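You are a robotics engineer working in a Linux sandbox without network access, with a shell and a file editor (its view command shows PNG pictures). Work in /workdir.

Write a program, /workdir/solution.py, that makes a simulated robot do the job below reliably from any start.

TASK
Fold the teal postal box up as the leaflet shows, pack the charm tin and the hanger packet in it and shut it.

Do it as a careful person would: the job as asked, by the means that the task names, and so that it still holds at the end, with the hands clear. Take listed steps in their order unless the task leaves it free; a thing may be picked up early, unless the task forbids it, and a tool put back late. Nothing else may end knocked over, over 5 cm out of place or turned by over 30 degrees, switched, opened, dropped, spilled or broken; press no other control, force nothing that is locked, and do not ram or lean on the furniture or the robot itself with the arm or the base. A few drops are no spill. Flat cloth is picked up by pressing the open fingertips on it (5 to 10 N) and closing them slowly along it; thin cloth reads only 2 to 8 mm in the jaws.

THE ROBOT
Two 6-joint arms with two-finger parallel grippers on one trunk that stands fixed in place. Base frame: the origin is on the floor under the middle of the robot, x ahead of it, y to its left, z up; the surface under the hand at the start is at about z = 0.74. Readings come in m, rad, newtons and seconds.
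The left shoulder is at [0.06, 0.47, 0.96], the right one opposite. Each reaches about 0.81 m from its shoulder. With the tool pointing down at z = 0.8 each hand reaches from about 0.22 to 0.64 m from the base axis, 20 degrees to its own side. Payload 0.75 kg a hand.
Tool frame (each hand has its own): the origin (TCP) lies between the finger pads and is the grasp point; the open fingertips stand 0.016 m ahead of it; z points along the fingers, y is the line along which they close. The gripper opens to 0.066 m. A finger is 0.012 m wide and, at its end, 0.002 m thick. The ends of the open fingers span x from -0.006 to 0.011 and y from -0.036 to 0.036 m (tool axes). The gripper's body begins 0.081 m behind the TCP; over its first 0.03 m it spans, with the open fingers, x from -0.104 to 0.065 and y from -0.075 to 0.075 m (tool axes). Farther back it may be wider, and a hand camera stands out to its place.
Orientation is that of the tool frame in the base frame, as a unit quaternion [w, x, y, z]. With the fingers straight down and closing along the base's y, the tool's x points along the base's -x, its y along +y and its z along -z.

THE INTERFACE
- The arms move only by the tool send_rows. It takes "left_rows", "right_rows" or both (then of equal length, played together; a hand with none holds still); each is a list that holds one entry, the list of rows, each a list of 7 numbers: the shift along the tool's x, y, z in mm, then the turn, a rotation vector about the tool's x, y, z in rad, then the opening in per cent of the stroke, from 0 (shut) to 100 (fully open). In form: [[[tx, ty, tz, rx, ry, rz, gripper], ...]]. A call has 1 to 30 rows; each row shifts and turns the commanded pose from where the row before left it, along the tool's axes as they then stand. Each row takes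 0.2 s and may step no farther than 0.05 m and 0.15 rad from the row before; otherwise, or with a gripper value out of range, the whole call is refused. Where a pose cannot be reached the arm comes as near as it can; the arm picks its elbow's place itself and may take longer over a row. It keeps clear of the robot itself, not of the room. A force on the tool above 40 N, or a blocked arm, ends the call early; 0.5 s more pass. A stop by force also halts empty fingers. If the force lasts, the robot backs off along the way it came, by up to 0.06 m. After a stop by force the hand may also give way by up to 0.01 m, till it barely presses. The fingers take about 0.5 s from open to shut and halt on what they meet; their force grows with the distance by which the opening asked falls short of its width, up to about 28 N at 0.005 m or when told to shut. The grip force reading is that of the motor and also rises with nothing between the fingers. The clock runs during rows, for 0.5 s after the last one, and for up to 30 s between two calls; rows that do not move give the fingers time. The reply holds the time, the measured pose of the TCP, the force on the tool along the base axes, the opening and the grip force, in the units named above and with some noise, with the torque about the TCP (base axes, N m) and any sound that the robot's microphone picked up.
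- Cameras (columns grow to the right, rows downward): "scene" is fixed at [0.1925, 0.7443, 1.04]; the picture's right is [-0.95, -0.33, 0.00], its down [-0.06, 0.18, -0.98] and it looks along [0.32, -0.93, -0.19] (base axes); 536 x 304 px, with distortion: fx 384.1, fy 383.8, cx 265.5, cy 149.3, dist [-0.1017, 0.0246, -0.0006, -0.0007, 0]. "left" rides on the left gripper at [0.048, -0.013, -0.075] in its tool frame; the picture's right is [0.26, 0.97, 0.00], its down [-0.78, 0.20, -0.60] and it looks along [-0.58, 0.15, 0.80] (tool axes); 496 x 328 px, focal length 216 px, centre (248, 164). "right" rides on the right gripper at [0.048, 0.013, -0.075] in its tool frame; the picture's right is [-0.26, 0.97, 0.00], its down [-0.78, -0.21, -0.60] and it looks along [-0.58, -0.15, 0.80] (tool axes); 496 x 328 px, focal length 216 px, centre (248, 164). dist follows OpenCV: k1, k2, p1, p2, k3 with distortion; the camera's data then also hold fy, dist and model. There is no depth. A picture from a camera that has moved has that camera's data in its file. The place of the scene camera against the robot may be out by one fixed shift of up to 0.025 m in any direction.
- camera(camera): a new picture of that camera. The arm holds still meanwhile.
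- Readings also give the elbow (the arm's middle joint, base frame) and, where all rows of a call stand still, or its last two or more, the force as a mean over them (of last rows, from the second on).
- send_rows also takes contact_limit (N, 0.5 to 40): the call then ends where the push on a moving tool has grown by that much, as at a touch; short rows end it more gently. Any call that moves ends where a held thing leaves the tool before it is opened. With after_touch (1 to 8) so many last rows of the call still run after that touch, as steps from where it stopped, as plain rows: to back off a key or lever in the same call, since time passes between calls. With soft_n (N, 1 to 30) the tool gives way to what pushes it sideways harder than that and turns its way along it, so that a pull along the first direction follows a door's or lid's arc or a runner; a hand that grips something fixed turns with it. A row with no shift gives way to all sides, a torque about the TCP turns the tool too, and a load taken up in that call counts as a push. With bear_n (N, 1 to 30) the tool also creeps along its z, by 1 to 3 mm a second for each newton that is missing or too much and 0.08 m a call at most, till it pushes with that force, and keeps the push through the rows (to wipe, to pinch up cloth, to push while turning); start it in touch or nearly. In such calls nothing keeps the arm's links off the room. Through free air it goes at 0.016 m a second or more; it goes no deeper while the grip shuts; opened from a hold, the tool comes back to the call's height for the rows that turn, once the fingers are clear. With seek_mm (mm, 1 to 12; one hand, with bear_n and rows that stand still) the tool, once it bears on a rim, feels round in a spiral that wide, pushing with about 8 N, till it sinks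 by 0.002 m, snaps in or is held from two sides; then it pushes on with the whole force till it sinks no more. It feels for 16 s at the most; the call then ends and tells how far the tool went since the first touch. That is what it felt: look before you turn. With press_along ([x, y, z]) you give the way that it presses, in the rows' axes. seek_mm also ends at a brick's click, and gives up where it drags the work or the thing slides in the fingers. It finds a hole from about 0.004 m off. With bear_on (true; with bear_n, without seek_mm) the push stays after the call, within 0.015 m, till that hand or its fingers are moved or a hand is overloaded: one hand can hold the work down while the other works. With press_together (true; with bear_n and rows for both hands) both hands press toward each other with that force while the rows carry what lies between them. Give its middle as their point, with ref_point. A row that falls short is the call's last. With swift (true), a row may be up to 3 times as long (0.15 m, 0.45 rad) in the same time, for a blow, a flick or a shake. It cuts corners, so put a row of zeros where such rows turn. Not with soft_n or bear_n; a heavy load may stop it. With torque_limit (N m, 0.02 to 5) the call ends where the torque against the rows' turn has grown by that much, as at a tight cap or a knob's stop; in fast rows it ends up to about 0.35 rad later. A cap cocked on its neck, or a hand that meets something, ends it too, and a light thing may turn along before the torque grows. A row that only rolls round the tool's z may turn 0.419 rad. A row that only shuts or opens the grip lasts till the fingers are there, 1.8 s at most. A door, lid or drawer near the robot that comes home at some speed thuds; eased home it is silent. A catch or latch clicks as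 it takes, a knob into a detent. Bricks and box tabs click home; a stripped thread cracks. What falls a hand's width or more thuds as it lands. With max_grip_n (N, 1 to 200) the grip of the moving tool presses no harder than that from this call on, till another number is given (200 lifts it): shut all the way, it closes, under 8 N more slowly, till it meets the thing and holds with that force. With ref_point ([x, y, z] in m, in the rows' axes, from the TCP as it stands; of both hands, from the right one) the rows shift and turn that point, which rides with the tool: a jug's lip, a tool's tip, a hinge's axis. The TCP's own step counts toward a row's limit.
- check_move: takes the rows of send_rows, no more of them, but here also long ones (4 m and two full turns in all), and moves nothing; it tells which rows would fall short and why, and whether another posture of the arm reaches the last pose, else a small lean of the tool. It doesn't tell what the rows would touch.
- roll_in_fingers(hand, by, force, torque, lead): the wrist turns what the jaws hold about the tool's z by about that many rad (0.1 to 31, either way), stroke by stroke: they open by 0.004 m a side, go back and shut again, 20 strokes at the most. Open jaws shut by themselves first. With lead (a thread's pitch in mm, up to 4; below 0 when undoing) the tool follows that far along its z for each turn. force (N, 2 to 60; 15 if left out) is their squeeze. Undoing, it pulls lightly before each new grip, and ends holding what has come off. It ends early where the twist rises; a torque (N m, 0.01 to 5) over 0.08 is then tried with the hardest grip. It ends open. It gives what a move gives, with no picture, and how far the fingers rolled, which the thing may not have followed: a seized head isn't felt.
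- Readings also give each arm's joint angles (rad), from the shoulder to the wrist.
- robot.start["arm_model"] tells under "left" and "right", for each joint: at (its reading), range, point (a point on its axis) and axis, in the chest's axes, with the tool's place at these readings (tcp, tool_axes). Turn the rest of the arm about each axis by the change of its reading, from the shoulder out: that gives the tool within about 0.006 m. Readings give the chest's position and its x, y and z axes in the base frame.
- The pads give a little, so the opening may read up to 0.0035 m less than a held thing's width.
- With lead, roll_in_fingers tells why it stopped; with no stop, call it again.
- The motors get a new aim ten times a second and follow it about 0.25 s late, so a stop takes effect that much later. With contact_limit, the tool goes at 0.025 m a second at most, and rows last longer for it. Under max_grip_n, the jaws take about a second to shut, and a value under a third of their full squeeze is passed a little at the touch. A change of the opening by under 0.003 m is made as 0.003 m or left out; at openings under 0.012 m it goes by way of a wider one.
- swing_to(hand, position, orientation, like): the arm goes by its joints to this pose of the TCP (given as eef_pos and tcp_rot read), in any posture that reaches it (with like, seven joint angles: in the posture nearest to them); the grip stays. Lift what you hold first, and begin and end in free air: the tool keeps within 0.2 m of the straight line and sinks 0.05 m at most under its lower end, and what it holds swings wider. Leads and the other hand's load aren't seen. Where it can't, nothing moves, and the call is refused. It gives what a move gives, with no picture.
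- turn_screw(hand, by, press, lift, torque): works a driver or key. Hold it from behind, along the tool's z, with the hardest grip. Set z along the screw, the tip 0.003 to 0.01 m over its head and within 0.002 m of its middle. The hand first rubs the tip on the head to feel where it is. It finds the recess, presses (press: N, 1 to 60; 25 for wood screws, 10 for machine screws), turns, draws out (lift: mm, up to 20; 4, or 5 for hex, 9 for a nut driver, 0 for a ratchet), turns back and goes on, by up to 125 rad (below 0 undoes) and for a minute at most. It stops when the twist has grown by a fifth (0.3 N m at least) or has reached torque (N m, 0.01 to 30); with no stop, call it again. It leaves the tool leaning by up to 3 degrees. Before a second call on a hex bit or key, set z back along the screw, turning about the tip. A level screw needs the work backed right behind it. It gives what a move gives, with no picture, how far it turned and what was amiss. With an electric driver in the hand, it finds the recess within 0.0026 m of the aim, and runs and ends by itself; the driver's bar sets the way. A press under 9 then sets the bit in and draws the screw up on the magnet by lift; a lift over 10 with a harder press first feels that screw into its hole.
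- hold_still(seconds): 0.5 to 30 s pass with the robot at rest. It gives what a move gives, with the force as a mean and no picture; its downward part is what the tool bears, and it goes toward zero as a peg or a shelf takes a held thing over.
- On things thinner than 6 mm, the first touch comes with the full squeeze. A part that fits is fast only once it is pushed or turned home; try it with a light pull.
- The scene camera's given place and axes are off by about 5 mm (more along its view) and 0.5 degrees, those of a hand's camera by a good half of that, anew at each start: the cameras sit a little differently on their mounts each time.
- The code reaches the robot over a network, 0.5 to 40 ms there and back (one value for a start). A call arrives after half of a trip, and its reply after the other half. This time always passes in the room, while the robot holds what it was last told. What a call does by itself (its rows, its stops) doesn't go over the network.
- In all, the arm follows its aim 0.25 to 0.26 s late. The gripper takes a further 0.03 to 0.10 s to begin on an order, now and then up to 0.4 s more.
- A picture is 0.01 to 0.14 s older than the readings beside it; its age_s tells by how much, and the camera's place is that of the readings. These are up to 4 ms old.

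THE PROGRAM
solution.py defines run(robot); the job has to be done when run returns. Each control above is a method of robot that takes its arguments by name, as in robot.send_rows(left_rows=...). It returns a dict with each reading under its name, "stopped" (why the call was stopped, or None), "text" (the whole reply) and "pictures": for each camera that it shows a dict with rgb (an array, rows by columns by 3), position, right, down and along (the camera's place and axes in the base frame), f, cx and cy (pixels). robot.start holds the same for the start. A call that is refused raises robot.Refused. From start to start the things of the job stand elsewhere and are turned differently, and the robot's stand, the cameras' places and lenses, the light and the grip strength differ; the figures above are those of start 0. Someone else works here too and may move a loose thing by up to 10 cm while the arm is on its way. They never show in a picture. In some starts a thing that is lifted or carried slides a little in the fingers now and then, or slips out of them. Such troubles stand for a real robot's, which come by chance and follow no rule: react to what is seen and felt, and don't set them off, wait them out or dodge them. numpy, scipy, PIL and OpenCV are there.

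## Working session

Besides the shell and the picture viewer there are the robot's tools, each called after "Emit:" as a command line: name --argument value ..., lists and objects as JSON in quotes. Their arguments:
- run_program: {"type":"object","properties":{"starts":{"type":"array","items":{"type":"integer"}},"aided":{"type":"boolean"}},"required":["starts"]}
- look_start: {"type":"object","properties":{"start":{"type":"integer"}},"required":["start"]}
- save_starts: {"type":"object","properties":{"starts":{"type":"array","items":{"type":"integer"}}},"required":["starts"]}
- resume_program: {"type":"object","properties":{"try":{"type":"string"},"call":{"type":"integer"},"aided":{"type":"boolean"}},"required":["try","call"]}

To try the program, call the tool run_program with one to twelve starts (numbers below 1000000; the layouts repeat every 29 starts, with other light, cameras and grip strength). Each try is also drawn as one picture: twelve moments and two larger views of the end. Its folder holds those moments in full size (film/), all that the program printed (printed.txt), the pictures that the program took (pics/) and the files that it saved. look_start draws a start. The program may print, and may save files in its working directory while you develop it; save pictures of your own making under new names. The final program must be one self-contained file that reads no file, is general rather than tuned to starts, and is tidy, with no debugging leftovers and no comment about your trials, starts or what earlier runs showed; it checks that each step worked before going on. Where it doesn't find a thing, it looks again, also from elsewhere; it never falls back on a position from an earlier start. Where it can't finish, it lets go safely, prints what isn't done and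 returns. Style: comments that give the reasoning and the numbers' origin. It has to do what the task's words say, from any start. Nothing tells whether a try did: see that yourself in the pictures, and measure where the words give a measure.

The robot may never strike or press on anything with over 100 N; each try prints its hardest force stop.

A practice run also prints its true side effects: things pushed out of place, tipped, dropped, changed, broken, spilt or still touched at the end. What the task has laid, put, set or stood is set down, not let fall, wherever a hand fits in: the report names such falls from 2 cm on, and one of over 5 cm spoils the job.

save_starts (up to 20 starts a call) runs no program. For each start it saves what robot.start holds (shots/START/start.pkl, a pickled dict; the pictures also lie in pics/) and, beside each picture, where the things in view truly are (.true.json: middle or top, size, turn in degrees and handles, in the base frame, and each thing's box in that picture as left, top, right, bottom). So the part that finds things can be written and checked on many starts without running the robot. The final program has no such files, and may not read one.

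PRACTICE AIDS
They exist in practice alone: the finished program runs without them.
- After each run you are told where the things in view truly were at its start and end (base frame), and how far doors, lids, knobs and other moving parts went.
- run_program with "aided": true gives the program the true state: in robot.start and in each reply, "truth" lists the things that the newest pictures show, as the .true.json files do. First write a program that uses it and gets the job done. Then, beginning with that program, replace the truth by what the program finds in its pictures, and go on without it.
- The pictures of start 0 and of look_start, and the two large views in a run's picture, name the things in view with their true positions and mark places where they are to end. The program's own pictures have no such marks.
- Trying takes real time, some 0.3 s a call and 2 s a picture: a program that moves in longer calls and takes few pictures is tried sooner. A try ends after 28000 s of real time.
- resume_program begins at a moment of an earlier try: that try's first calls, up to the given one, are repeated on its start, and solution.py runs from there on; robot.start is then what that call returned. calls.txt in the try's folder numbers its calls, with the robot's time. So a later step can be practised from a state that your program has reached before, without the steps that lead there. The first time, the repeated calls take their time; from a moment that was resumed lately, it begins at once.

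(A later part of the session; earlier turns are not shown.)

```bash
cd /workdir; ls src tmp | head -100; wc -l src/*; cat src/g_fold.py
```

```text
src:
a_base.py
b_model.py
c_see.py
c_state.py
c_table.py
d_rig.py
e_room.py
f_work.py
g_fold.py
h_shift.py
i_look.py
i_pack.py
j_job.py
z_dev.py

tmp:
a.png
avg.png
b_rig0.py
cal.py
ck.py
e.py
e1.py
e2.py
e3.py
ev.py
fing.py
fit0.py
fits.pkl
fk.py
fr.npy
fr.py
fr2.py
fr3.py
g_fold_077.py
gen.py
gl.py
grid.py
half.txt
kin.py
ld.py
lg.py
m.png
m1.png
meth.pkl
o1.txt
o2.txt
off.py
p.py
rd.py
rect.py
rs.sh
sl.sh
src_060
src_073
src_083
sv.py
t.py
t1.py
t2.py
t3.py
t4.py
top.py
vv.py
   111 src/a_base.py
   201 src/b_model.py
   290 src/c_see.py
    69 src/c_state.py
   159 src/c_table.py
   257 src/d_rig.py
    43 src/e_room.py
   188 src/f_work.py
   419 src/g_fold.py
   100 src/h_shift.py
   132 src/i_look.py
   133 src/i_pack.py
    92 src/j_job.py
   146 src/z_dev.py
  2340 total


# ---------------------------------------------------------------- folding
class Arc:
    """Poses of the open gripper whose outer finger follows a panel round its crease."""

    def __init__(self, box, name, edge, side, width, lean_along, camera):
        R, t = box.frames()[PANELS[name].parent]
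        self.centre, self.out = t + R @ PANELS[name].hinge, R @ PANELS[name].outward
        self.along = np.cross(self.out, Z) * np.sign(np.cross(self.out, Z) @ side)
        self.edge, self.width, self.floor = edge, width, 0.0
        self.upright = rot(np.cross(Z, self.along), lean_along) @ frame(-Z, x=self.along * camera)

    def radial(self, angle):
        return self.out * np.cos(np.radians(angle)) + Z * np.sin(np.radians(angle))

    def pose(self, angle, radius, lean, along=0.0):
        """The pad's end at this place round the crease, its lowest corner level with the panel's underside."""
        R = rot(np.cross(Z, self.out), lean) @ self.upright
        end = finger(self.width, np.sign(R[:, 1] @ self.out))[:4] @ R.T
        lead = end.mean(0)
        lead = lead + self.out * ((end - lead) @ self.out).min() + Z * (end - lead)[:, 2].min()
        point = self.centre + self.along * along + self.radial(angle) * radius + Z * (self.floor - CARD / 2)
        return point - lead, R


class Folding(Work):
    def touch_down(self, hand, arc, lean, along):
        """Set the finger on the table just outside the panel's edge and note how high the table feels."""
        rig = self.rig
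        arc.floor = 0.004
        self.alight(hand, arc.pose(0, arc.edge + 0.008, lean, along))
        arc.floor, rig.arms[hand].push = 0.0, -Z * 9
        rig.move({hand: arc.pose(0, arc.edge + 0.008, lean, along)}, 0.002)
        arc.floor = rig.error(hand)[2]

    def lift(self, hand, arc, radius, leans, along, angles, preload):
        """Raise a panel by its edge, which the finger's pad presses toward the crease."""
        rig = self.rig
        rig.bear({hand: rig.arms[hand].push * Z - arc.out * preload, self.other(hand): -Z * 24 + arc.out * preload / 2})
        along += rig.error(hand) @ arc.along
        self.note("loaded", [hand])
        angles = np.linspace(*angles, int(np.radians(angles[1] - angles[0]) * radius / 0.003) + 2)
        rig.play({hand: [arc.pose(a, radius, lean, along) for a, lean in zip(angles, np.linspace(*leans, len(angles)))]},
                 pushes={hand: [arc.radial(a + 90) * 3 - arc.radial(a) * preload for a in angles]})
        self.note("lifted", [hand])
        if rig.error(hand) @ arc.out < -0.015:
            raise Setback("the finger has slipped off the card's edge")

    def get_under(self, hand, arc, lean, along, depth, hold):
        """The lid's hand presses the raised lid flat, which rocks the rest of the blank off the table. The finger
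        slides under the panel's edge, and the lid's hand goes over to hold the floor down."""
        rig, holder = self.rig, self.lid_hand
        rock = tip_pose(self.at(0, 140, 2.8), hold[1])
        self.approach({hand: arc.pose(0, arc.edge + 0.008, lean, along), holder: rock}, {hand: arc.width, holder: 0.0})
        arc.floor = 0.003
        self.alight(hand, arc.pose(0, arc.edge + 0.008, lean, along))
        self.hold(holder, rock, 14, 0.021)
        self.note("rocked")
        rig.move({hand: arc.pose(0, arc.edge - depth, lean, along)}, 0.003)
        rig.settle(hand, tries=1)
        self.note("under", [hand])
        rig.bear({holder: np.zeros(3)})
        rig.move({holder: (rock[0] + Z * 0.021, rock[1])}, 0.002)
        rig.move({holder: [(rock[0] + Z * 0.04, rock[1]), (hold[0] + Z * 0.04, hold[1])]})
        self.note("let go", [hand])
        rig.move({holder: (hold[0] + Z * 0.02, hold[1])})
        rig.settle(holder, tries=1)
        rig.move({holder: (hold[0] - Z * 0.001, hold[1])}, 0.003)
        self.note("down")
        rig.bear({holder: -Z * 20})
        arc.floor = 0.0
        self.note("held")

    def fold_side(self, tag, top=160):
        rig, name, hand, holder = self.rig, "side" + tag, self.front_hand, self.lid_hand
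        a, first, ears = (1 if tag == self.far else -1), self.box[name], ["fear" + tag, "bear" + tag]
        marks = (0, 0.047, 24), (90, 0.032, 20), (top, 0.032, 20)

        def arc_of(option):
            return Arc(self.box, name, 0.039, self.own(hand), 0.06, *option)

        def stages(option):
            return [(arc_of(option).pose(*mark, 0.015), self.box.copy(**{name: mark[0]}), 0.06) for mark in marks]

        option = self.choose(product((30, 38, 22) if tag == self.far else (14, 7), (1, -1)),
                             lambda o: self.clearance(hand, stages(o), self.flat_panels() + [name] + ears), 0.005)
        arc = arc_of(option)
        hold = self.plan_hold(holder, [(10 * a, 30), (0, 42)], stages(option))
        if first < 25:
            self.get_under(hand, arc, 24, 0.015, 0.009, hold)
            self.lift(hand, arc, 0.031, (24, 20), 0.015, (5, 36), 6)
        else:
            entry = arc.pose(first - 25, 0.045, 20, 0.015)
            self.approach({hand: entry, holder: hold}, {hand: arc.width, holder: 0.0})
            self.hold(holder, hold, 22)
            rig.move({hand: entry}, 0.012)
        angles = np.linspace(45 if first < 25 else first - 15, top, 16)
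        rig.play({hand: [arc.pose(t, 0.032, 20, 0.015) for t in angles]},
                 pushes={hand: [arc.radial(t + 90) * 4 for t in angles]})
        for _ in range(3):
            short = -rig.error(hand) @ arc.radial(top + 80)
            self.note("short", [hand])
            if short < 0.002:
                break
            rig.bear({hand: arc.radial(top + 80) * (np.linalg.norm(rig.arms[hand].push) + 3)})
        rig.call("hold_still", seconds=10)
        self.note("over", [hand])
        rig.bear({hand: np.zeros(3), holder: -Z * 10})
        rig.move({hand: [arc.pose(135, 0.038, 20, 0.015), arc.pose(105, 0.055, 20, 0.015)]}, 0.008)
        self.box = self.box.copy(**{name: 0.59 * top}, **dict.fromkeys(ears, -40))
        self.withdraw(*HANDS)

    def fold_ear(self, end, tag, top=152):
        rig, name, side = self.rig, end + tag, "side" + tag
        hand = self.front_hand if end == "fear" else self.lid_hand
        holder, a, v = self.other(hand), (1 if tag == self.far else -1), (1 if end == "bear" else -1)
        first = self.box[name]

        def stage(camera, angle, wall=None):
            wall = np.interp(angle, (first, 30), (self.box[side], 88)) if wall is None else wall
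            box = self.box.copy(**{name: angle, side: wall})
            R = frame(-Z, x=camera * box.copy(**{name: max(angle, 0)}).frames()[name][0] @ PANELS[name].outward)
            return tip_pose(box.on(name, self.flip * a * 96, v * 88), R), box, 0.0

        camera = self.choose((1, -1), lambda c: self.clearance(
            hand, [stage(c, t) for t in np.linspace(first, top, 6)], [name, side]), 0.02)
        start = stage(camera, first)
        path = [stage(camera, t) for t in np.linspace(max(first, 0), top, 21)]
        hold = self.plan_hold(holder, [(0, -72 * v), (0, -40 * v)], [start] + path[::4])
        self.approach({hand: start[0], holder: hold}, {hand: 0.04, holder: 0.0})
        self.hold(holder, hold, 16)
        rig.move({hand: start[0]}, 0.012)
        rig.settle(hand, tries=2)
        if first < 0:
            rig.play({hand: [stage(camera, t)[0] for t in np.linspace(first, 0, 8)]}, {hand: np.linspace(0.03, 0.012, 8)})
        rig.grip(hand, 0.0, max_grip_n=12)
        self.note("pinch %.1f" % (rig.width(hand) * 1e3), [hand])
        n = len(path) // 3
        for part in (path[:n], path[n:2 * n], path[2 * n:]):
            rig.play({hand: [pose for pose, _, _ in part]}, pushes={hand: [box.frames()[name][0][:, 2] * 3 for _, box, _ in part]})
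            self.note("ear", [hand])
        rig.call("hold_still", seconds=6)
        rig.arms[hand].push = np.zeros(3)
        rig.play({hand: [stage(camera, t, 90)[0] for t in np.linspace(top, 90, 10)]})
        self.note("back", [hand])
        rig.grip(hand, 0.016)
        self.box[name] = self.box[side] = 90
        self.withdraw(*HANDS)

    def raise_front(self):
        rig, hand, holder = self.rig, self.front_hand, self.lid_hand

        def arc_of(option):
            return Arc(self.box, "front", 0.0828, X, 0.04, *option)

        def stages(option):
            return [(arc_of(option).pose(t, r, 35), self.box.copy(front=min(t, 90)), 0.04)
                    for t, r in ((0, 0.09), (60, 0.07), (100, 0.07))]

        option = self.choose(product((0, 12, -12), (-1, 1)),
                             lambda o: self.clearance(hand, stages(o), ["base", "front", "top", "inner"]), 0.005)
        arc = arc_of(option)
        hold = self.plan_hold(holder, [(0, 30), (0, 40)], stages(option))
        self.get_under(hand, arc, 35, 0.0, 0.012, hold)
        angles = np.linspace(5, 100, 26)
        rig.play({hand: [arc.pose(t, 0.07, np.interp(t, (0, 35), (35, 28))) for t in angles]},
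                 pushes={hand: [arc.radial(t + 90) * 3 for t in angles]})
        self.note("front", [hand])
        rig.call("hold_still", seconds=6)
        rig.arms[hand].push = np.zeros(3)
        rig.move({hand: [arc.pose(75, 0.075, 28), arc.pose(50, 0.09, 28), arc.pose(50, 0.125, 28)]}, 0.012)
        self.box = self.box.copy(front=51, top=3, inner=1)
        self.withdraw(*HANDS)

    def straddle(self, front, top, inner, hug=False):
        """Pose, box and opening that put the inner finger on the inner wall. The outer finger stays clear behind the
        front wall or, with hug, holds it upright."""
        box = self.box.copy(front=front, top=top, inner=inner)
        R = self.stance(0, -np.interp(front + top + inner, (185, 220), (25, 10)), (-1, 0))
        side = self.lower_finger(R)[0]
        tip = tip_of(touching(box, "inner", (0, -127), R, 0.0, (side,)))
        if hug:
            width = (self.local(tip)[1] + 55.6) / 1000
            return tip_pose(tip, R, width, side), box, width - 0.0015
        for width in np.linspace(0.04, STROKE, 14):
            pose = tip_pose(tip, R, width, side)
            if gap_to_box(pose[0] + finger_skin(width, (-side,), 0.002) @ R.T, box, ("base",)) > 0.005:
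                break
        return pose, box, width

    def roll_over(self):
        """Roll wall top and inner wall over the ears. Simply pushed over, the wall top would close to 98 degrees and
        the tabs would wedge on the floor. So the front wall is let lean out, and the inner wall is first levered
        down over the ears' rim, which softens its own crease. Then both fingers close the fold."""
        rig, hand, holder = self.rig, self.front_hand, self.lid_hand
        front, top, inner = (self.box[name] for name in ("front", "top", "inner"))
        if top + inner < 35:
            marks = [(front - 12, top, inner), (88, top + 2, inner), (90, 40, 10), (80, 75, 12), (67, 98, 13)]
        else:
            marks = [(front - 5, top - 8, inner - 8), (66, 60, 52)]
        marks = np.array(marks + [(72, 62, 64), (82, 42, 98)])
        lever = [self.straddle(*(a + (b - a) * s)) for a, b in zip(marks, marks[1:]) for s in (0.33, 0.67, 1)]
        hug = [self.straddle(90, top, inner, True) for top, inner in ((58, 74), (64, 78), (70, 82), (76, 86))]
        hold = self.plan_hold(holder, [(0, 32), (0, 42)], (lever + hug)[::-3])
        (p, R), _, width = self.straddle(*marks[0])
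        self.approach({hand: (p + Z * 0.04, R), holder: hold}, {hand: width, holder: 0.0})
        self.hold(holder, hold, 22)
        rig.move({hand: (p, R)}, 0.012)
        rig.settle(hand, tries=2)
        poses, boxes, widths = zip(*lever)
        rig.follow(hand, poses, widths, [box.frames()["inner"][0][:, 2] for box in boxes], 1, 12)
        rig.call("hold_still", seconds=4)
        for (pose, _, width), force in zip(hug, (4, 3, 2, 1)):
            rig.arms[hand].push = -Z * force
            rig.squeeze(hand, pose, width)
            self.note("hug w%.1f/%.1f" % (rig.width(hand) * 1e3, width * 1e3), [hand])
        self.press_tabs()

    def press_tabs(self):
        """Pinch the inner wall to the front wall. Tilting the hand then lowers the inner finger alone, which takes the
        inner wall down with it till its two tabs click into their slots."""
        rig, hand = self.rig, self.front_hand
        tip, rig.clicks = self.at(0, -50.9, 13), 0

        def pinch(lean, force, grip, width=0.0):
            rig.arms[hand].push = -Z * force
            rig.squeeze(hand, tip_pose(tip, self.stance(0, lean, (-1, 0))), width, max_grip_n=grip)
            self.note("tabs%d %d w%.1f" % (rig.clicks, lean, rig.width(hand) * 1e3), [hand])

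        pinch(-9, 0, 20)
        self.withdraw(self.lid_hand)
        for grip, force in ((16, 10), (16, 16), (22, 16), (28, 22)):
            if rig.clicks < 2:
                for lean in (-5, 0, 4, 8, 11):
                    pinch(lean, force if lean >= 0 else 3, grip)
            if rig.width(hand) > 0.017:
                raise Setback("the inner wall doesn't come up to the front wall")
        rig.call("hold_still", seconds=4)
        pinch(0, 0, 200, 0.03 if rig.clicks else STROKE)
        self.box["front"], self.box["top"], self.box["inner"] = (89, 80, 99) if rig.clicks else (53, 55, 58)
        self.withdraw(*HANDS)

    def set_lid(self):
        """Lift the lid once by the flap's end: its crease keeps some 10 degrees, so that fingers fit under it."""
        rig, hand, holder = self.rig, self.lid_hand, self.front_hand

        def arc_of(option):
            return Arc(self.box, "back", 0.167, X, 0.04, *option)

        def stages(option):
            return [(arc_of(option).pose(t, 0.17, 5 + t / 5), self.box.copy(back=t), 0.04) for t in (0, 32)]

        option = self.choose(product((0, 12, -12), (-1, 1)), lambda o: self.clearance(hand, stages(o), self.flat_panels()), 0.005)
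        arc = arc_of(option)
        hold = self.plan_hold(holder, [(0, 10), (0, 25)], stages(option))
        self.approach({hand: arc.pose(0, 0.175, 5), holder: hold}, {hand: arc.width, holder: 0.0})
        self.hold(holder, hold, 20)
        self.touch_down(hand, arc, 5, 0.0)
        rig.arms[hand].push = -Z * 8 - arc.out * 10
        rig.move({hand: arc.pose(0, arc.edge, 5)}, 0.002)
        self.lift(hand, arc, arc.edge, (5, 12), 0.0, (0, 32), 12)
        rig.call("hold_still", seconds=3)
        rig.bear({hand: np.zeros(3), holder: -Z * 18})
        rig.move({hand: [arc.pose(32, arc.edge + 0.012, 5), arc.pose(16, arc.edge + 0.014, 5)]}, 0.012)
        self.box["lid"] = 14
        self.withdraw(*HANDS)

    def rocked(self):
        """The box with its lid pressed flat on the table: the tray, light as it is, rocks up by the creases' set."""
        box = self.box.copy()
        box.x[3:5] = -box.dir(1, 0, 0)[:2] * np.radians(box["lid"] + box["back"])
        box.x[:3] += self.box.copy(lid=0, back=0).on("lid", 0, 93.1) - box.on("lid", 0, 93.1)
        return box

    def fold_leaf(self, name, top=172):
        """Fold a wing or the flap over onto the lid, which the other hand presses flat on the table."""
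        rig, hand, holder = self.rig, self.lid_hand, self.front_hand
        u = np.sign(PANELS[name].outward[0])
        flat = self.rocked()

        def stage(option, angle):
            outward, camera = option
            if name == "flap":
                point = self.flip * 28, np.interp(angle, (20, 60), (213, 214.5))
                lean, width = np.interp(angle, (30, 120), (55, 35)), np.interp(angle, (30, 80, 135, top), (0.06, 0.03, 0.03, 0.01))
            else:
                point = u * np.interp(angle, (30, 80, 130, 160), (99, 95, 95, 97)), 158
                lean, width = np.interp(angle, (40, 110), (57, 42)), np.interp(angle, (40, 120), (STROKE, 0.0))
            swing = rot(Z, -u * np.interp(angle, (50, 120), (outward, 0)))
            R = swing @ self.stance(0, lean, (camera, 0))
            box = flat.copy(**{name: angle})
            return touching(box, name, point, R, width, self.lower_finger(R)), box, width

        first = 24
        option = self.choose(product((20, 12, 5, 0), (-1, 1)), lambda o: self.clearance(
            hand, [stage(o, t) for t in np.linspace(first, top, 6)], ["lid", name]), 0.003)
        path = [stage(option, t) for t in np.linspace(first, top, 21)]
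        places = [(-28, 150), (-28, 142)] if name == "flap" else [(self.flip * u * 5, 120), (self.flip * u * -8, 120)]
        hold = self.plan_hold(holder, places, path[::4], ("lid",))
        (under, R), _, width = path[0]
        under[2] = TABLE + lowest(R, width) + 0.0025
        behind = under - unit(R[:, 2] * [1, 1, 0]) * 0.02
        self.approach({hand: (behind, R), holder: hold}, {hand: width, holder: 0.0})
        self.alight(hand, (behind + Z * 0.002, R))
        rig.move({hand: (under, R)}, 0.004)
        rig.settle(hand, within=0.002, tries=2)
        self.note("under", [hand])
        self.hold(holder, hold, 27, 0.023)
        self.note("held")
        poses, boxes, widths = zip(*path)
        rig.follow(hand, poses, widths, [box.frames()[name][0][:, 2] for box in boxes], 8 if name == "flap" else 6, holder=holder)
        self.note("leaf")
        rig.call("hold_still", seconds=8)
        rig.arms[hand].push = np.zeros(3)
        poses, _, widths = zip(*(stage(option, t) for t in np.linspace(top, 80, 8)))
        rig.play({hand: list(poses)}, {hand: widths})
        self.box[name] = 0.58 * top
        self.release(holder, 0.02)
        self.withdraw(*HANDS)

    def raise_back(self, top=50):
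        rig, hand, holder = self.rig, self.lid_hand, self.front_hand

        def stage(camera, angle):
            box = self.box.copy(back=angle, lid=np.interp(angle, (0, 6, 12, 25), (self.box["lid"], 21, 30, 38)))
            R = self.stance(0, np.interp(angle, (12, 45), (55, 38)), (camera, 0))
            width = np.interp(angle, (0, 45), (STROKE, 0.055))
            return touching(box, "lid", (0, np.interp(angle, (0, 20), (176, 168))), R, width, self.lower_finger(R)), box, width

        angles = np.r_[0, 3, 6, 9, np.linspace(12, top, 8)]
        camera = self.choose((-1, 1), lambda c: self.clearance(hand, [stage(c, t) for t in angles[::2]], ("lid", "flap")))
        path = [stage(camera, t) for t in angles]
        hold = self.plan_hold(holder, [(0, 5), (0, -5)], path[::3] + path[-1:])
        (under, R), _, width = path[0]
        under[2] = TABLE + lowest(R, width) + 0.0025
        behind = under + self.dir(0, 1) * 0.025
        self.approach({hand: (behind, R), holder: hold}, {hand: width, holder: 0.0})
        self.hold(holder, hold, 18)
        self.alight(hand, (behind + Z * 0.002, R))
        rig.move({hand: (under, R)}, 0.004)
        poses, boxes, widths = zip(*path)
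        rig.follow(hand, poses, widths, [box.frames()["lid"][0][:, 2] for box in boxes], 2)
        rig.call("hold_still", seconds=6)
        rig.arms[hand].push = np.zeros(3)
        p, R = poses[-1]
        rig.move({hand: (p + self.dir(0, 1) * 0.11, R)}, 0.012)
        self.box["back"], self.box["lid"] = 18, 26
        self.withdraw(*HANDS)

    def shut(self):
        rig, hand, holder = self.rig, self.lid_hand, self.front_hand
        first = self.box["back"] + self.box["lid"]

        def stage(camera, total, flap=self.box["flap"]):
            back = np.interp(total, (first, 130), (self.box["back"], 90))
            box = self.box.copy(back=back, lid=total - back, flap=flap)
            R = self.stance(0, np.interp(total, (70, 110, 160), (58, 46, 30)), (camera, 0))
            return touching(box, "lid", (0, 150), R, 0.0, (-1, 1)), box, 0.0

        def push(totals, force):
            poses, boxes, widths = zip(*(stage(camera, t) for t in totals))
            rig.follow(hand, poses, widths, [box.frames()["lid"][0][:, 2] for box in boxes], force)

        totals = np.linspace(first, 145, 17)
        camera = self.choose((-1, 1), lambda c: self.clearance(hand, [stage(c, t) for t in np.linspace(first, 180, 7)], ("lid", "flap")))
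        path = [stage(camera, t) for t in totals]
        others = cKDTree(np.vstack([hand_points(pose, 0.0) for pose, _, _ in path[::3]]))

        def nest(option):
            return tip_pose(self.at(0, -54.5, 38), self.stance(0, -option[0], (option[1], 0)))

        hold = nest(self.choose(product((45, 50), (-1, 1)), lambda o: self.clearance(
            holder, [(nest(o), box, 0.011) for _, box, _ in path[::4]], ("front", "top", "inner"), others)))
        R = hold[1]
        start = path[0][0]
        behind = start[0] + self.dir(0, 1) * 0.07, start[1]
        self.approach({hand: behind, holder: hold}, {hand: 0.0, holder: 0.011})
        rig.move({hand: behind, holder: (hold[0] + Z * 0.012, R)}, 0.012)
        rig.settle(holder)
        rig.move({holder: (hold[0] - Z * 0.003, R)}, 0.003)
        rig.bear({holder: -Z * 16})
        rig.bear({holder: -Z * 18 + self.dir(0, 1) * 4})
        self.note("nest")
        rig.move({hand: start}, 0.012)
        push(totals, 2)
        self.note("half")

        def horn(v, w, lean):
            R = self.stance(0, -lean, (np.sign(hold[1][:, 0] @ self.dir(1, 0)), 0))
            return tip_pose(self.at(0, v, w), R, 0.03, *self.lower_finger(R))

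        def together(pose, total, force):
            lid, box, _ = stage(camera, total)
            rig.arms[holder].push = self.dir(0, 1) * force
            rig.arms[hand].push = box.frames()["lid"][0][:, 2] * 3 - self.dir(0, 1) * force / 2
            rig.move({holder: pose, hand: lid}, 0.003)
            self.note("tuck", [holder, hand])

        rig.bear({holder: np.zeros(3)})
        rig.move({holder: [(hold[0] - R[:, 2] * 0.015, R), horn(-64, 62, 28)]}, 0.008, widths={holder: 0.03})
        rig.settle(holder, tries=2)
        self.note("over")
        together(horn(-52, 54, 27), 145, 1)
        together(horn(-39, 46, 26), 145, 4)
        together(horn(-39, 28, 36), 156, 4)
        push(np.linspace(158, 166, 3), 5)
        self.note("in", [holder, hand])
        rig.arms[holder].push = np.zeros(3)
        rig.arms[hand].push = -Z * 6 - self.dir(0, 1) * 2
        p, R = rig.arms[holder].aim
        rig.move({holder: (p - R[:, 2] * 0.035, R), hand: stage(camera, 171)[0]}, 0.005)
        self.note("off", [holder, hand])
        push(np.linspace(174, 181, 3), 5)
        self.note("down")
        rig.call("hold_still", seconds=3)
        self.box["back"], self.box["lid"], self.box["flap"] = 87, 95, 84
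        self.release(hand, 0.02)
        self.withdraw(*HANDS)
```

```bash
cd /workdir; cat src/d_rig.py
```

```text
# ---------------------------------------------------------------- moving the arms
STROKE = 0.066
STIFFNESS = vec(100, 320, 240, 25, 130, 25)
SAG = np.radians([0, 1.05, 0.8, 4, 3, 0])


class Setback(Exception):
    """A step can't go on as planned; the hands back off and the program looks again."""


class Stopped(Setback):
    """The robot ended a move early."""


def between(a, b, s):
    return a[0] + (b[0] - a[0]) * s, a[1] @ expm(logm(a[1].T @ b[1]) * s)


def weight(hand, q):
    """The moment of the upper arm, the forearm and the hand about each joint, in m times their share of mass."""
    _, R, axes, points = fk(hand, q, True)
    links = (1, 0.5, points[1:3].mean(0)), (2, 1.0, points[2:4].mean(0)), (5, 1.3, points[3] + R[:, 2] * 0.08)
    return sum(mass * (np.cross(Z, middle - points) * axes).sum(1) * (np.arange(6) <= last) for last, mass, middle in links)


class Arm:
    def __init__(self, hand):
        self.hand = hand
        self.drag = np.zeros(3)
        self.bias = np.zeros(3)
        self.push = np.zeros(3)
        self.pushing = np.zeros(3)
        self.unsure = True

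    def trail(self):
        """How far each joint comes to rest from its command."""
        load = weight(self.hand, self.q)
        lag = SAG * load
        lag[:3] += self.bias + self.drag * np.radians([0.12, 0.33 + 0.4 * abs(load[1]), 0.38])
        return lag


class Rig:
    def __init__(self, robot):
        self.robot, self.reading, self.clicks = robot, robot.start, 0
        self.eyes = Eyes()
        self.arms = {h: Arm(h) for h in HANDS}
        for h, arm in self.arms.items():
            arm.width = self.width(h)
            self.resync(h)

    def read(self, hand):
        return np.array(self.reading[hand + "_eef_pos"]), from_quat(self.reading[hand + "_tcp_rot"])

    def joints(self, hand):
        return np.delete(self.reading[hand + "_joint angles"], 2)

    def width(self, hand):
        return self.reading[hand + "_grip_width"]

    def pose(self, hand):
        return self.eyes.true_pose(hand, *self.read(hand), self.joints(hand))

    def resync(self, hand):
        arm = self.arms[hand]
        arm.q, arm.aim, arm.unsure = self.joints(hand), self.pose(hand), True
        arm.drag, arm.bias, arm.push, arm.pushing = np.zeros((4, 3))
        arm.command = fk(hand, arm.q - arm.trail())

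    def restate(self, hand):
        """After a row fell short the robot's commanded pose isn't known; an absolute move makes it known again."""
        p, R = self.arms[hand].command
        try:
            self.reading = self.call("swing_to", hand=hand, position=p.tolist(), orientation=to_quat(R),
                                     like=list(self.reading[hand + "_joint angles"]))
            self.arms[hand].unsure = False
        except self.robot.Refused:
            pass

    def _command(self, hand, pose):
        """The pose to ask for so that the hand truly comes to rest at pose."""
        arm = self.arms[hand]
        q = min((wrap(ik(hand, *pose, flip)[0] - self.eyes.offsets(hand) - arm.q) for flip in (False, True)),
                key=lambda step: np.abs(step).sum()) + arm.q
        q[[3, 5]] = np.clip(q[[3, 5]], -3.03, 3.03)
        dq = q - arm.q
        arm.drag = np.clip(arm.drag - dq[:3] / 0.001, -1, 1)
        arm.bias = arm.bias * np.exp(-np.abs(dq[:5]).max() / 0.3)
        arm.q, arm.aim = q, pose
        q = q - arm.trail()
        change = arm.push - arm.pushing
        arm.pushing = arm.pushing + change * min(1, 3 / (np.linalg.norm(change) + 1e-9))
        p, R, axes, points = fk(hand, q, True)
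        q += np.cross(axes, p + R[:, 2] * 0.016 - points) @ arm.pushing / STIFFNESS
        return fk(hand, q)

    def play(self, paths, widths=None, pushes=None, **options):
        """Run the hands along lists of true poses, one row each."""
        count = len(next(iter(paths.values())))
        widths = {h: np.broadcast_to((widths or {}).get(h, self.arms[h].width), count) for h in paths}
        pushes = {h: np.broadcast_to((pushes or {}).get(h, self.arms[h].push), (count, 3)) for h in paths}
        extra = max(0, max(self.ramp(h) for h in paths) - count)
        pushes = {h: np.pad(f, ((0, extra), (0, 0)), "edge") for h, f in pushes.items()}
        paths = {h: path + path[-1:] * extra for h, path in paths.items()}
        widths = {h: np.pad(w, (0, extra), "edge") for h, w in widths.items()}
        count += extra
        for first in range(0, count, 30):
            rows = {}
            for h, path in paths.items():
                arm, out = self.arms[h], []
                for pose, arm.width, arm.push in list(zip(path, widths[h], pushes[h]))[first:first + 30]:
                    (p0, R0), (p1, R1) = arm.command, self._command(h, pose)
                    need = max(np.linalg.norm(p1 - p0) / 0.049, np.linalg.norm(logm(R0.T @ R1)) / 0.149)
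                    arm.command = p1, R1 = between((p0, R0), (p1, R1), 1 / max(1, need))
                    opening = np.clip(100 * arm.width / STROKE, 0, 100)
                    out.append([float(v) for v in (*(R0.T @ (p1 - p0) * 1000), *logm(R0.T @ R1), opening)])
                rows[h + "_rows"] = [out]
            self.reading = self.call("send_rows", **rows, **options)
            why = self.reading["stopped"]
            if why or "out of reach" in self.reading["text"]:
                for h in paths:
                    self.resync(h)
                raise Stopped(why or "a pose was out of reach")

    def ramp(self, hand):
        return int(np.ceil(np.linalg.norm(self.arms[hand].push - self.arms[hand].pushing) / 3 - 1e-6))

    def bear(self, pushes):
        """Change the forces that the hands put on what they touch, without moving them."""
        for h, push in pushes.items():
            self.arms[h].push = push
        self.play({h: [self.arms[h].aim] for h in pushes})

    def call(self, name, **args):
        reply = getattr(self.robot, name)(**args)
        self.clicks += str(reply.get("heard")).count("click")
        return reply

    def move(self, ways, step=0.025, turn=0.11, widths=None, rows=1, **options):
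        """Go through each hand's list of poses in straight lines, at most step m and turn rad a row."""
        ways = {h: [self.arms[h].aim] + (w if isinstance(w, list) else [w]) for h, w in ways.items()}
        paths = {h: [] for h in ways}
        for i in range(len(next(iter(ways.values()))) - 1):
            count = max(rows, *(int(np.ceil(max(np.linalg.norm(w[i + 1][0] - w[i][0]) / step,
                                                np.linalg.norm(logm(w[i][1].T @ w[i + 1][1])) / turn)))
                                for w in ways.values()))
            for h, w in ways.items():
                paths[h] += [between(w[i], w[i + 1], (k + 1) / count) for k in range(count)]
        self.play(paths, widths, **options)

    def route(self, hand, pose):
        """Poses along the straight line in joint space, which stays clear of the wrist's singular stretch."""
        start, end = self.arms[hand].q + self.eyes.offsets(hand), ik(hand, *pose)[0]
        count = int(np.abs(end - start).max() / 0.25) + 2
        return [fk(hand, start + (end - start) * (k + 1) / count) for k in range(count)]

    def travel(self, poses, widths=None, **options):
        """A long move through free air; where the hands would come near each other, one goes after the other."""
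        for h in poses:
            if self.arms[h].unsure:
                self.restate(h)
        routes = {h: self.route(h, pose) for h, pose in poses.items()}

        def in_turn(waiting):
            ways = {h: [self.arms[h].aim] * len(routes[HANDS[h == "left"]]) * (h == waiting) + r for h, r in routes.items()}
            count = max(len(way) for way in ways.values())
            return {h: way + way[-1:] * (count - len(way)) for h, way in ways.items()}

        def gap(ways):
            return min(0.03, *(gap_between(*(hand_points(pose, STROKE)[::3] for pose in pair)) for pair in zip(*ways.values())))

        self.move(max(map(in_turn, (None,) + HANDS), key=gap) if len(poses) > 1 else routes, 0.035, 0.12, widths, **options)

    def error(self, hand):
        return tip_of(self.pose(hand)) - tip_of(self.arms[hand].aim)

    def give(self, hand):
        """How far the fingertips give way to a newton, by the joints' springs (3 x 3)."""
        p, R, axes, points = fk(hand, self.joints(hand), True)
        J = np.cross(axes, p + R[:, 2] * 0.016 - points)
        return (J.T / STIFFNESS) @ J

    def follow(self, hand, poses, widths, normals, force, most=18.0, holder=None):
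        """Push a panel round its crease. The crease's force is only roughly known and the arm is soft, so after
        each pose the push along the panel's normal is changed by what makes up the finger's lag."""
        arm = self.arms[hand]
        for k, (pose, width, normal) in enumerate(zip(poses, widths, normals)):
            for _ in range(3):
                arm.push = normal * force
                dragged = self.error(holder) * [1, 1, 0] if holder else 0
                self.squeeze(hand, (pose[0] + dragged, pose[1]), width, 0.006, 1)
                lag = -self.error(hand) @ normal
                force = np.clip(force + np.clip(0.7 * lag / (normal @ self.give(hand) @ normal), -3, 3), 0, most)
                if lag < 0.003:
                    break
            self.followed(hand, k)
            if self.error(hand) @ normal < -0.012 or np.linalg.norm(self.error(hand)) > 0.02:
                raise Setback("a panel doesn't give way")

    def followed(self, hand, k):
        pass

    def trim(self, hand):
        """In free air, what is left of the fingertips' error is made up by waist, shoulder and elbow."""
        arm = self.arms[hand]
        p, R, axes, points = fk(hand, self.joints(hand), True)
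        off = np.linalg.solve(np.cross(axes[:3], tip_of((p, R)) - points[:3]).T, self.error(hand))
        arm.bias = np.clip(arm.bias + 0.7 * off, -0.012, 0.012)
        arm.drag = np.where(np.abs(off) > 0.001, np.sign(off), arm.drag)

    def settle(self, *hands, within=0.0013, tries=4):
        for _ in range(tries):
            off = [h for h in hands if np.linalg.norm(self.error(h)) > within]
            if not off:
                return True
            for h in off:
                self.trim(h)
            self.play({h: [self.arms[h].aim] for h in off})
        return all(np.linalg.norm(self.error(h)) < 2 * within for h in hands)

    def grip(self, hand, width, **options):
        self.play({hand: [self.arms[hand].aim] * 2}, {hand: width}, **options)

    def squeeze(self, hand, pose, width, step=0.004, rows=3, **options):
        """A slow move with card between the jaws. As the card gives way, the robot may take it for lost and stop."""
        push = self.arms[hand].push
        for tries_left in (2, 1, 0):
            try:
                return self.move({hand: pose}, step, widths={hand: width}, rows=rows, **options)
            except Stopped as stop:
                if "left the tool" not in str(stop) or not tries_left:
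                    raise
                self.restate(hand)
                self.arms[hand].push = push

    def look(self, camera):
        return View(camera, self.call("camera", camera=camera)["pictures"][camera], self.reading)


def tip_pose(point, R, width=0.0, side=0):
    """The tool pose that puts a fingertip's inner edge (side -1 or 1; 0: the shut pair's end) at point."""
    return point - R @ vec(0.0034, side * width / 2, 0.0161), R


def tip_of(pose, width=0.0, side=0):
    return pose[0] + pose[1] @ vec(0.0034, side * width / 2, 0.0161)


def lowest(R, width):
    """How far the fingers' lowest corner lies under the tool's origin."""
    return -min((finger(width, s, True) @ R[2]).min() for s in (-1, 1))


def lowest_of_tip(R):
    return -(R @ vec(0.0034, 0, 0.0161))[2]
```

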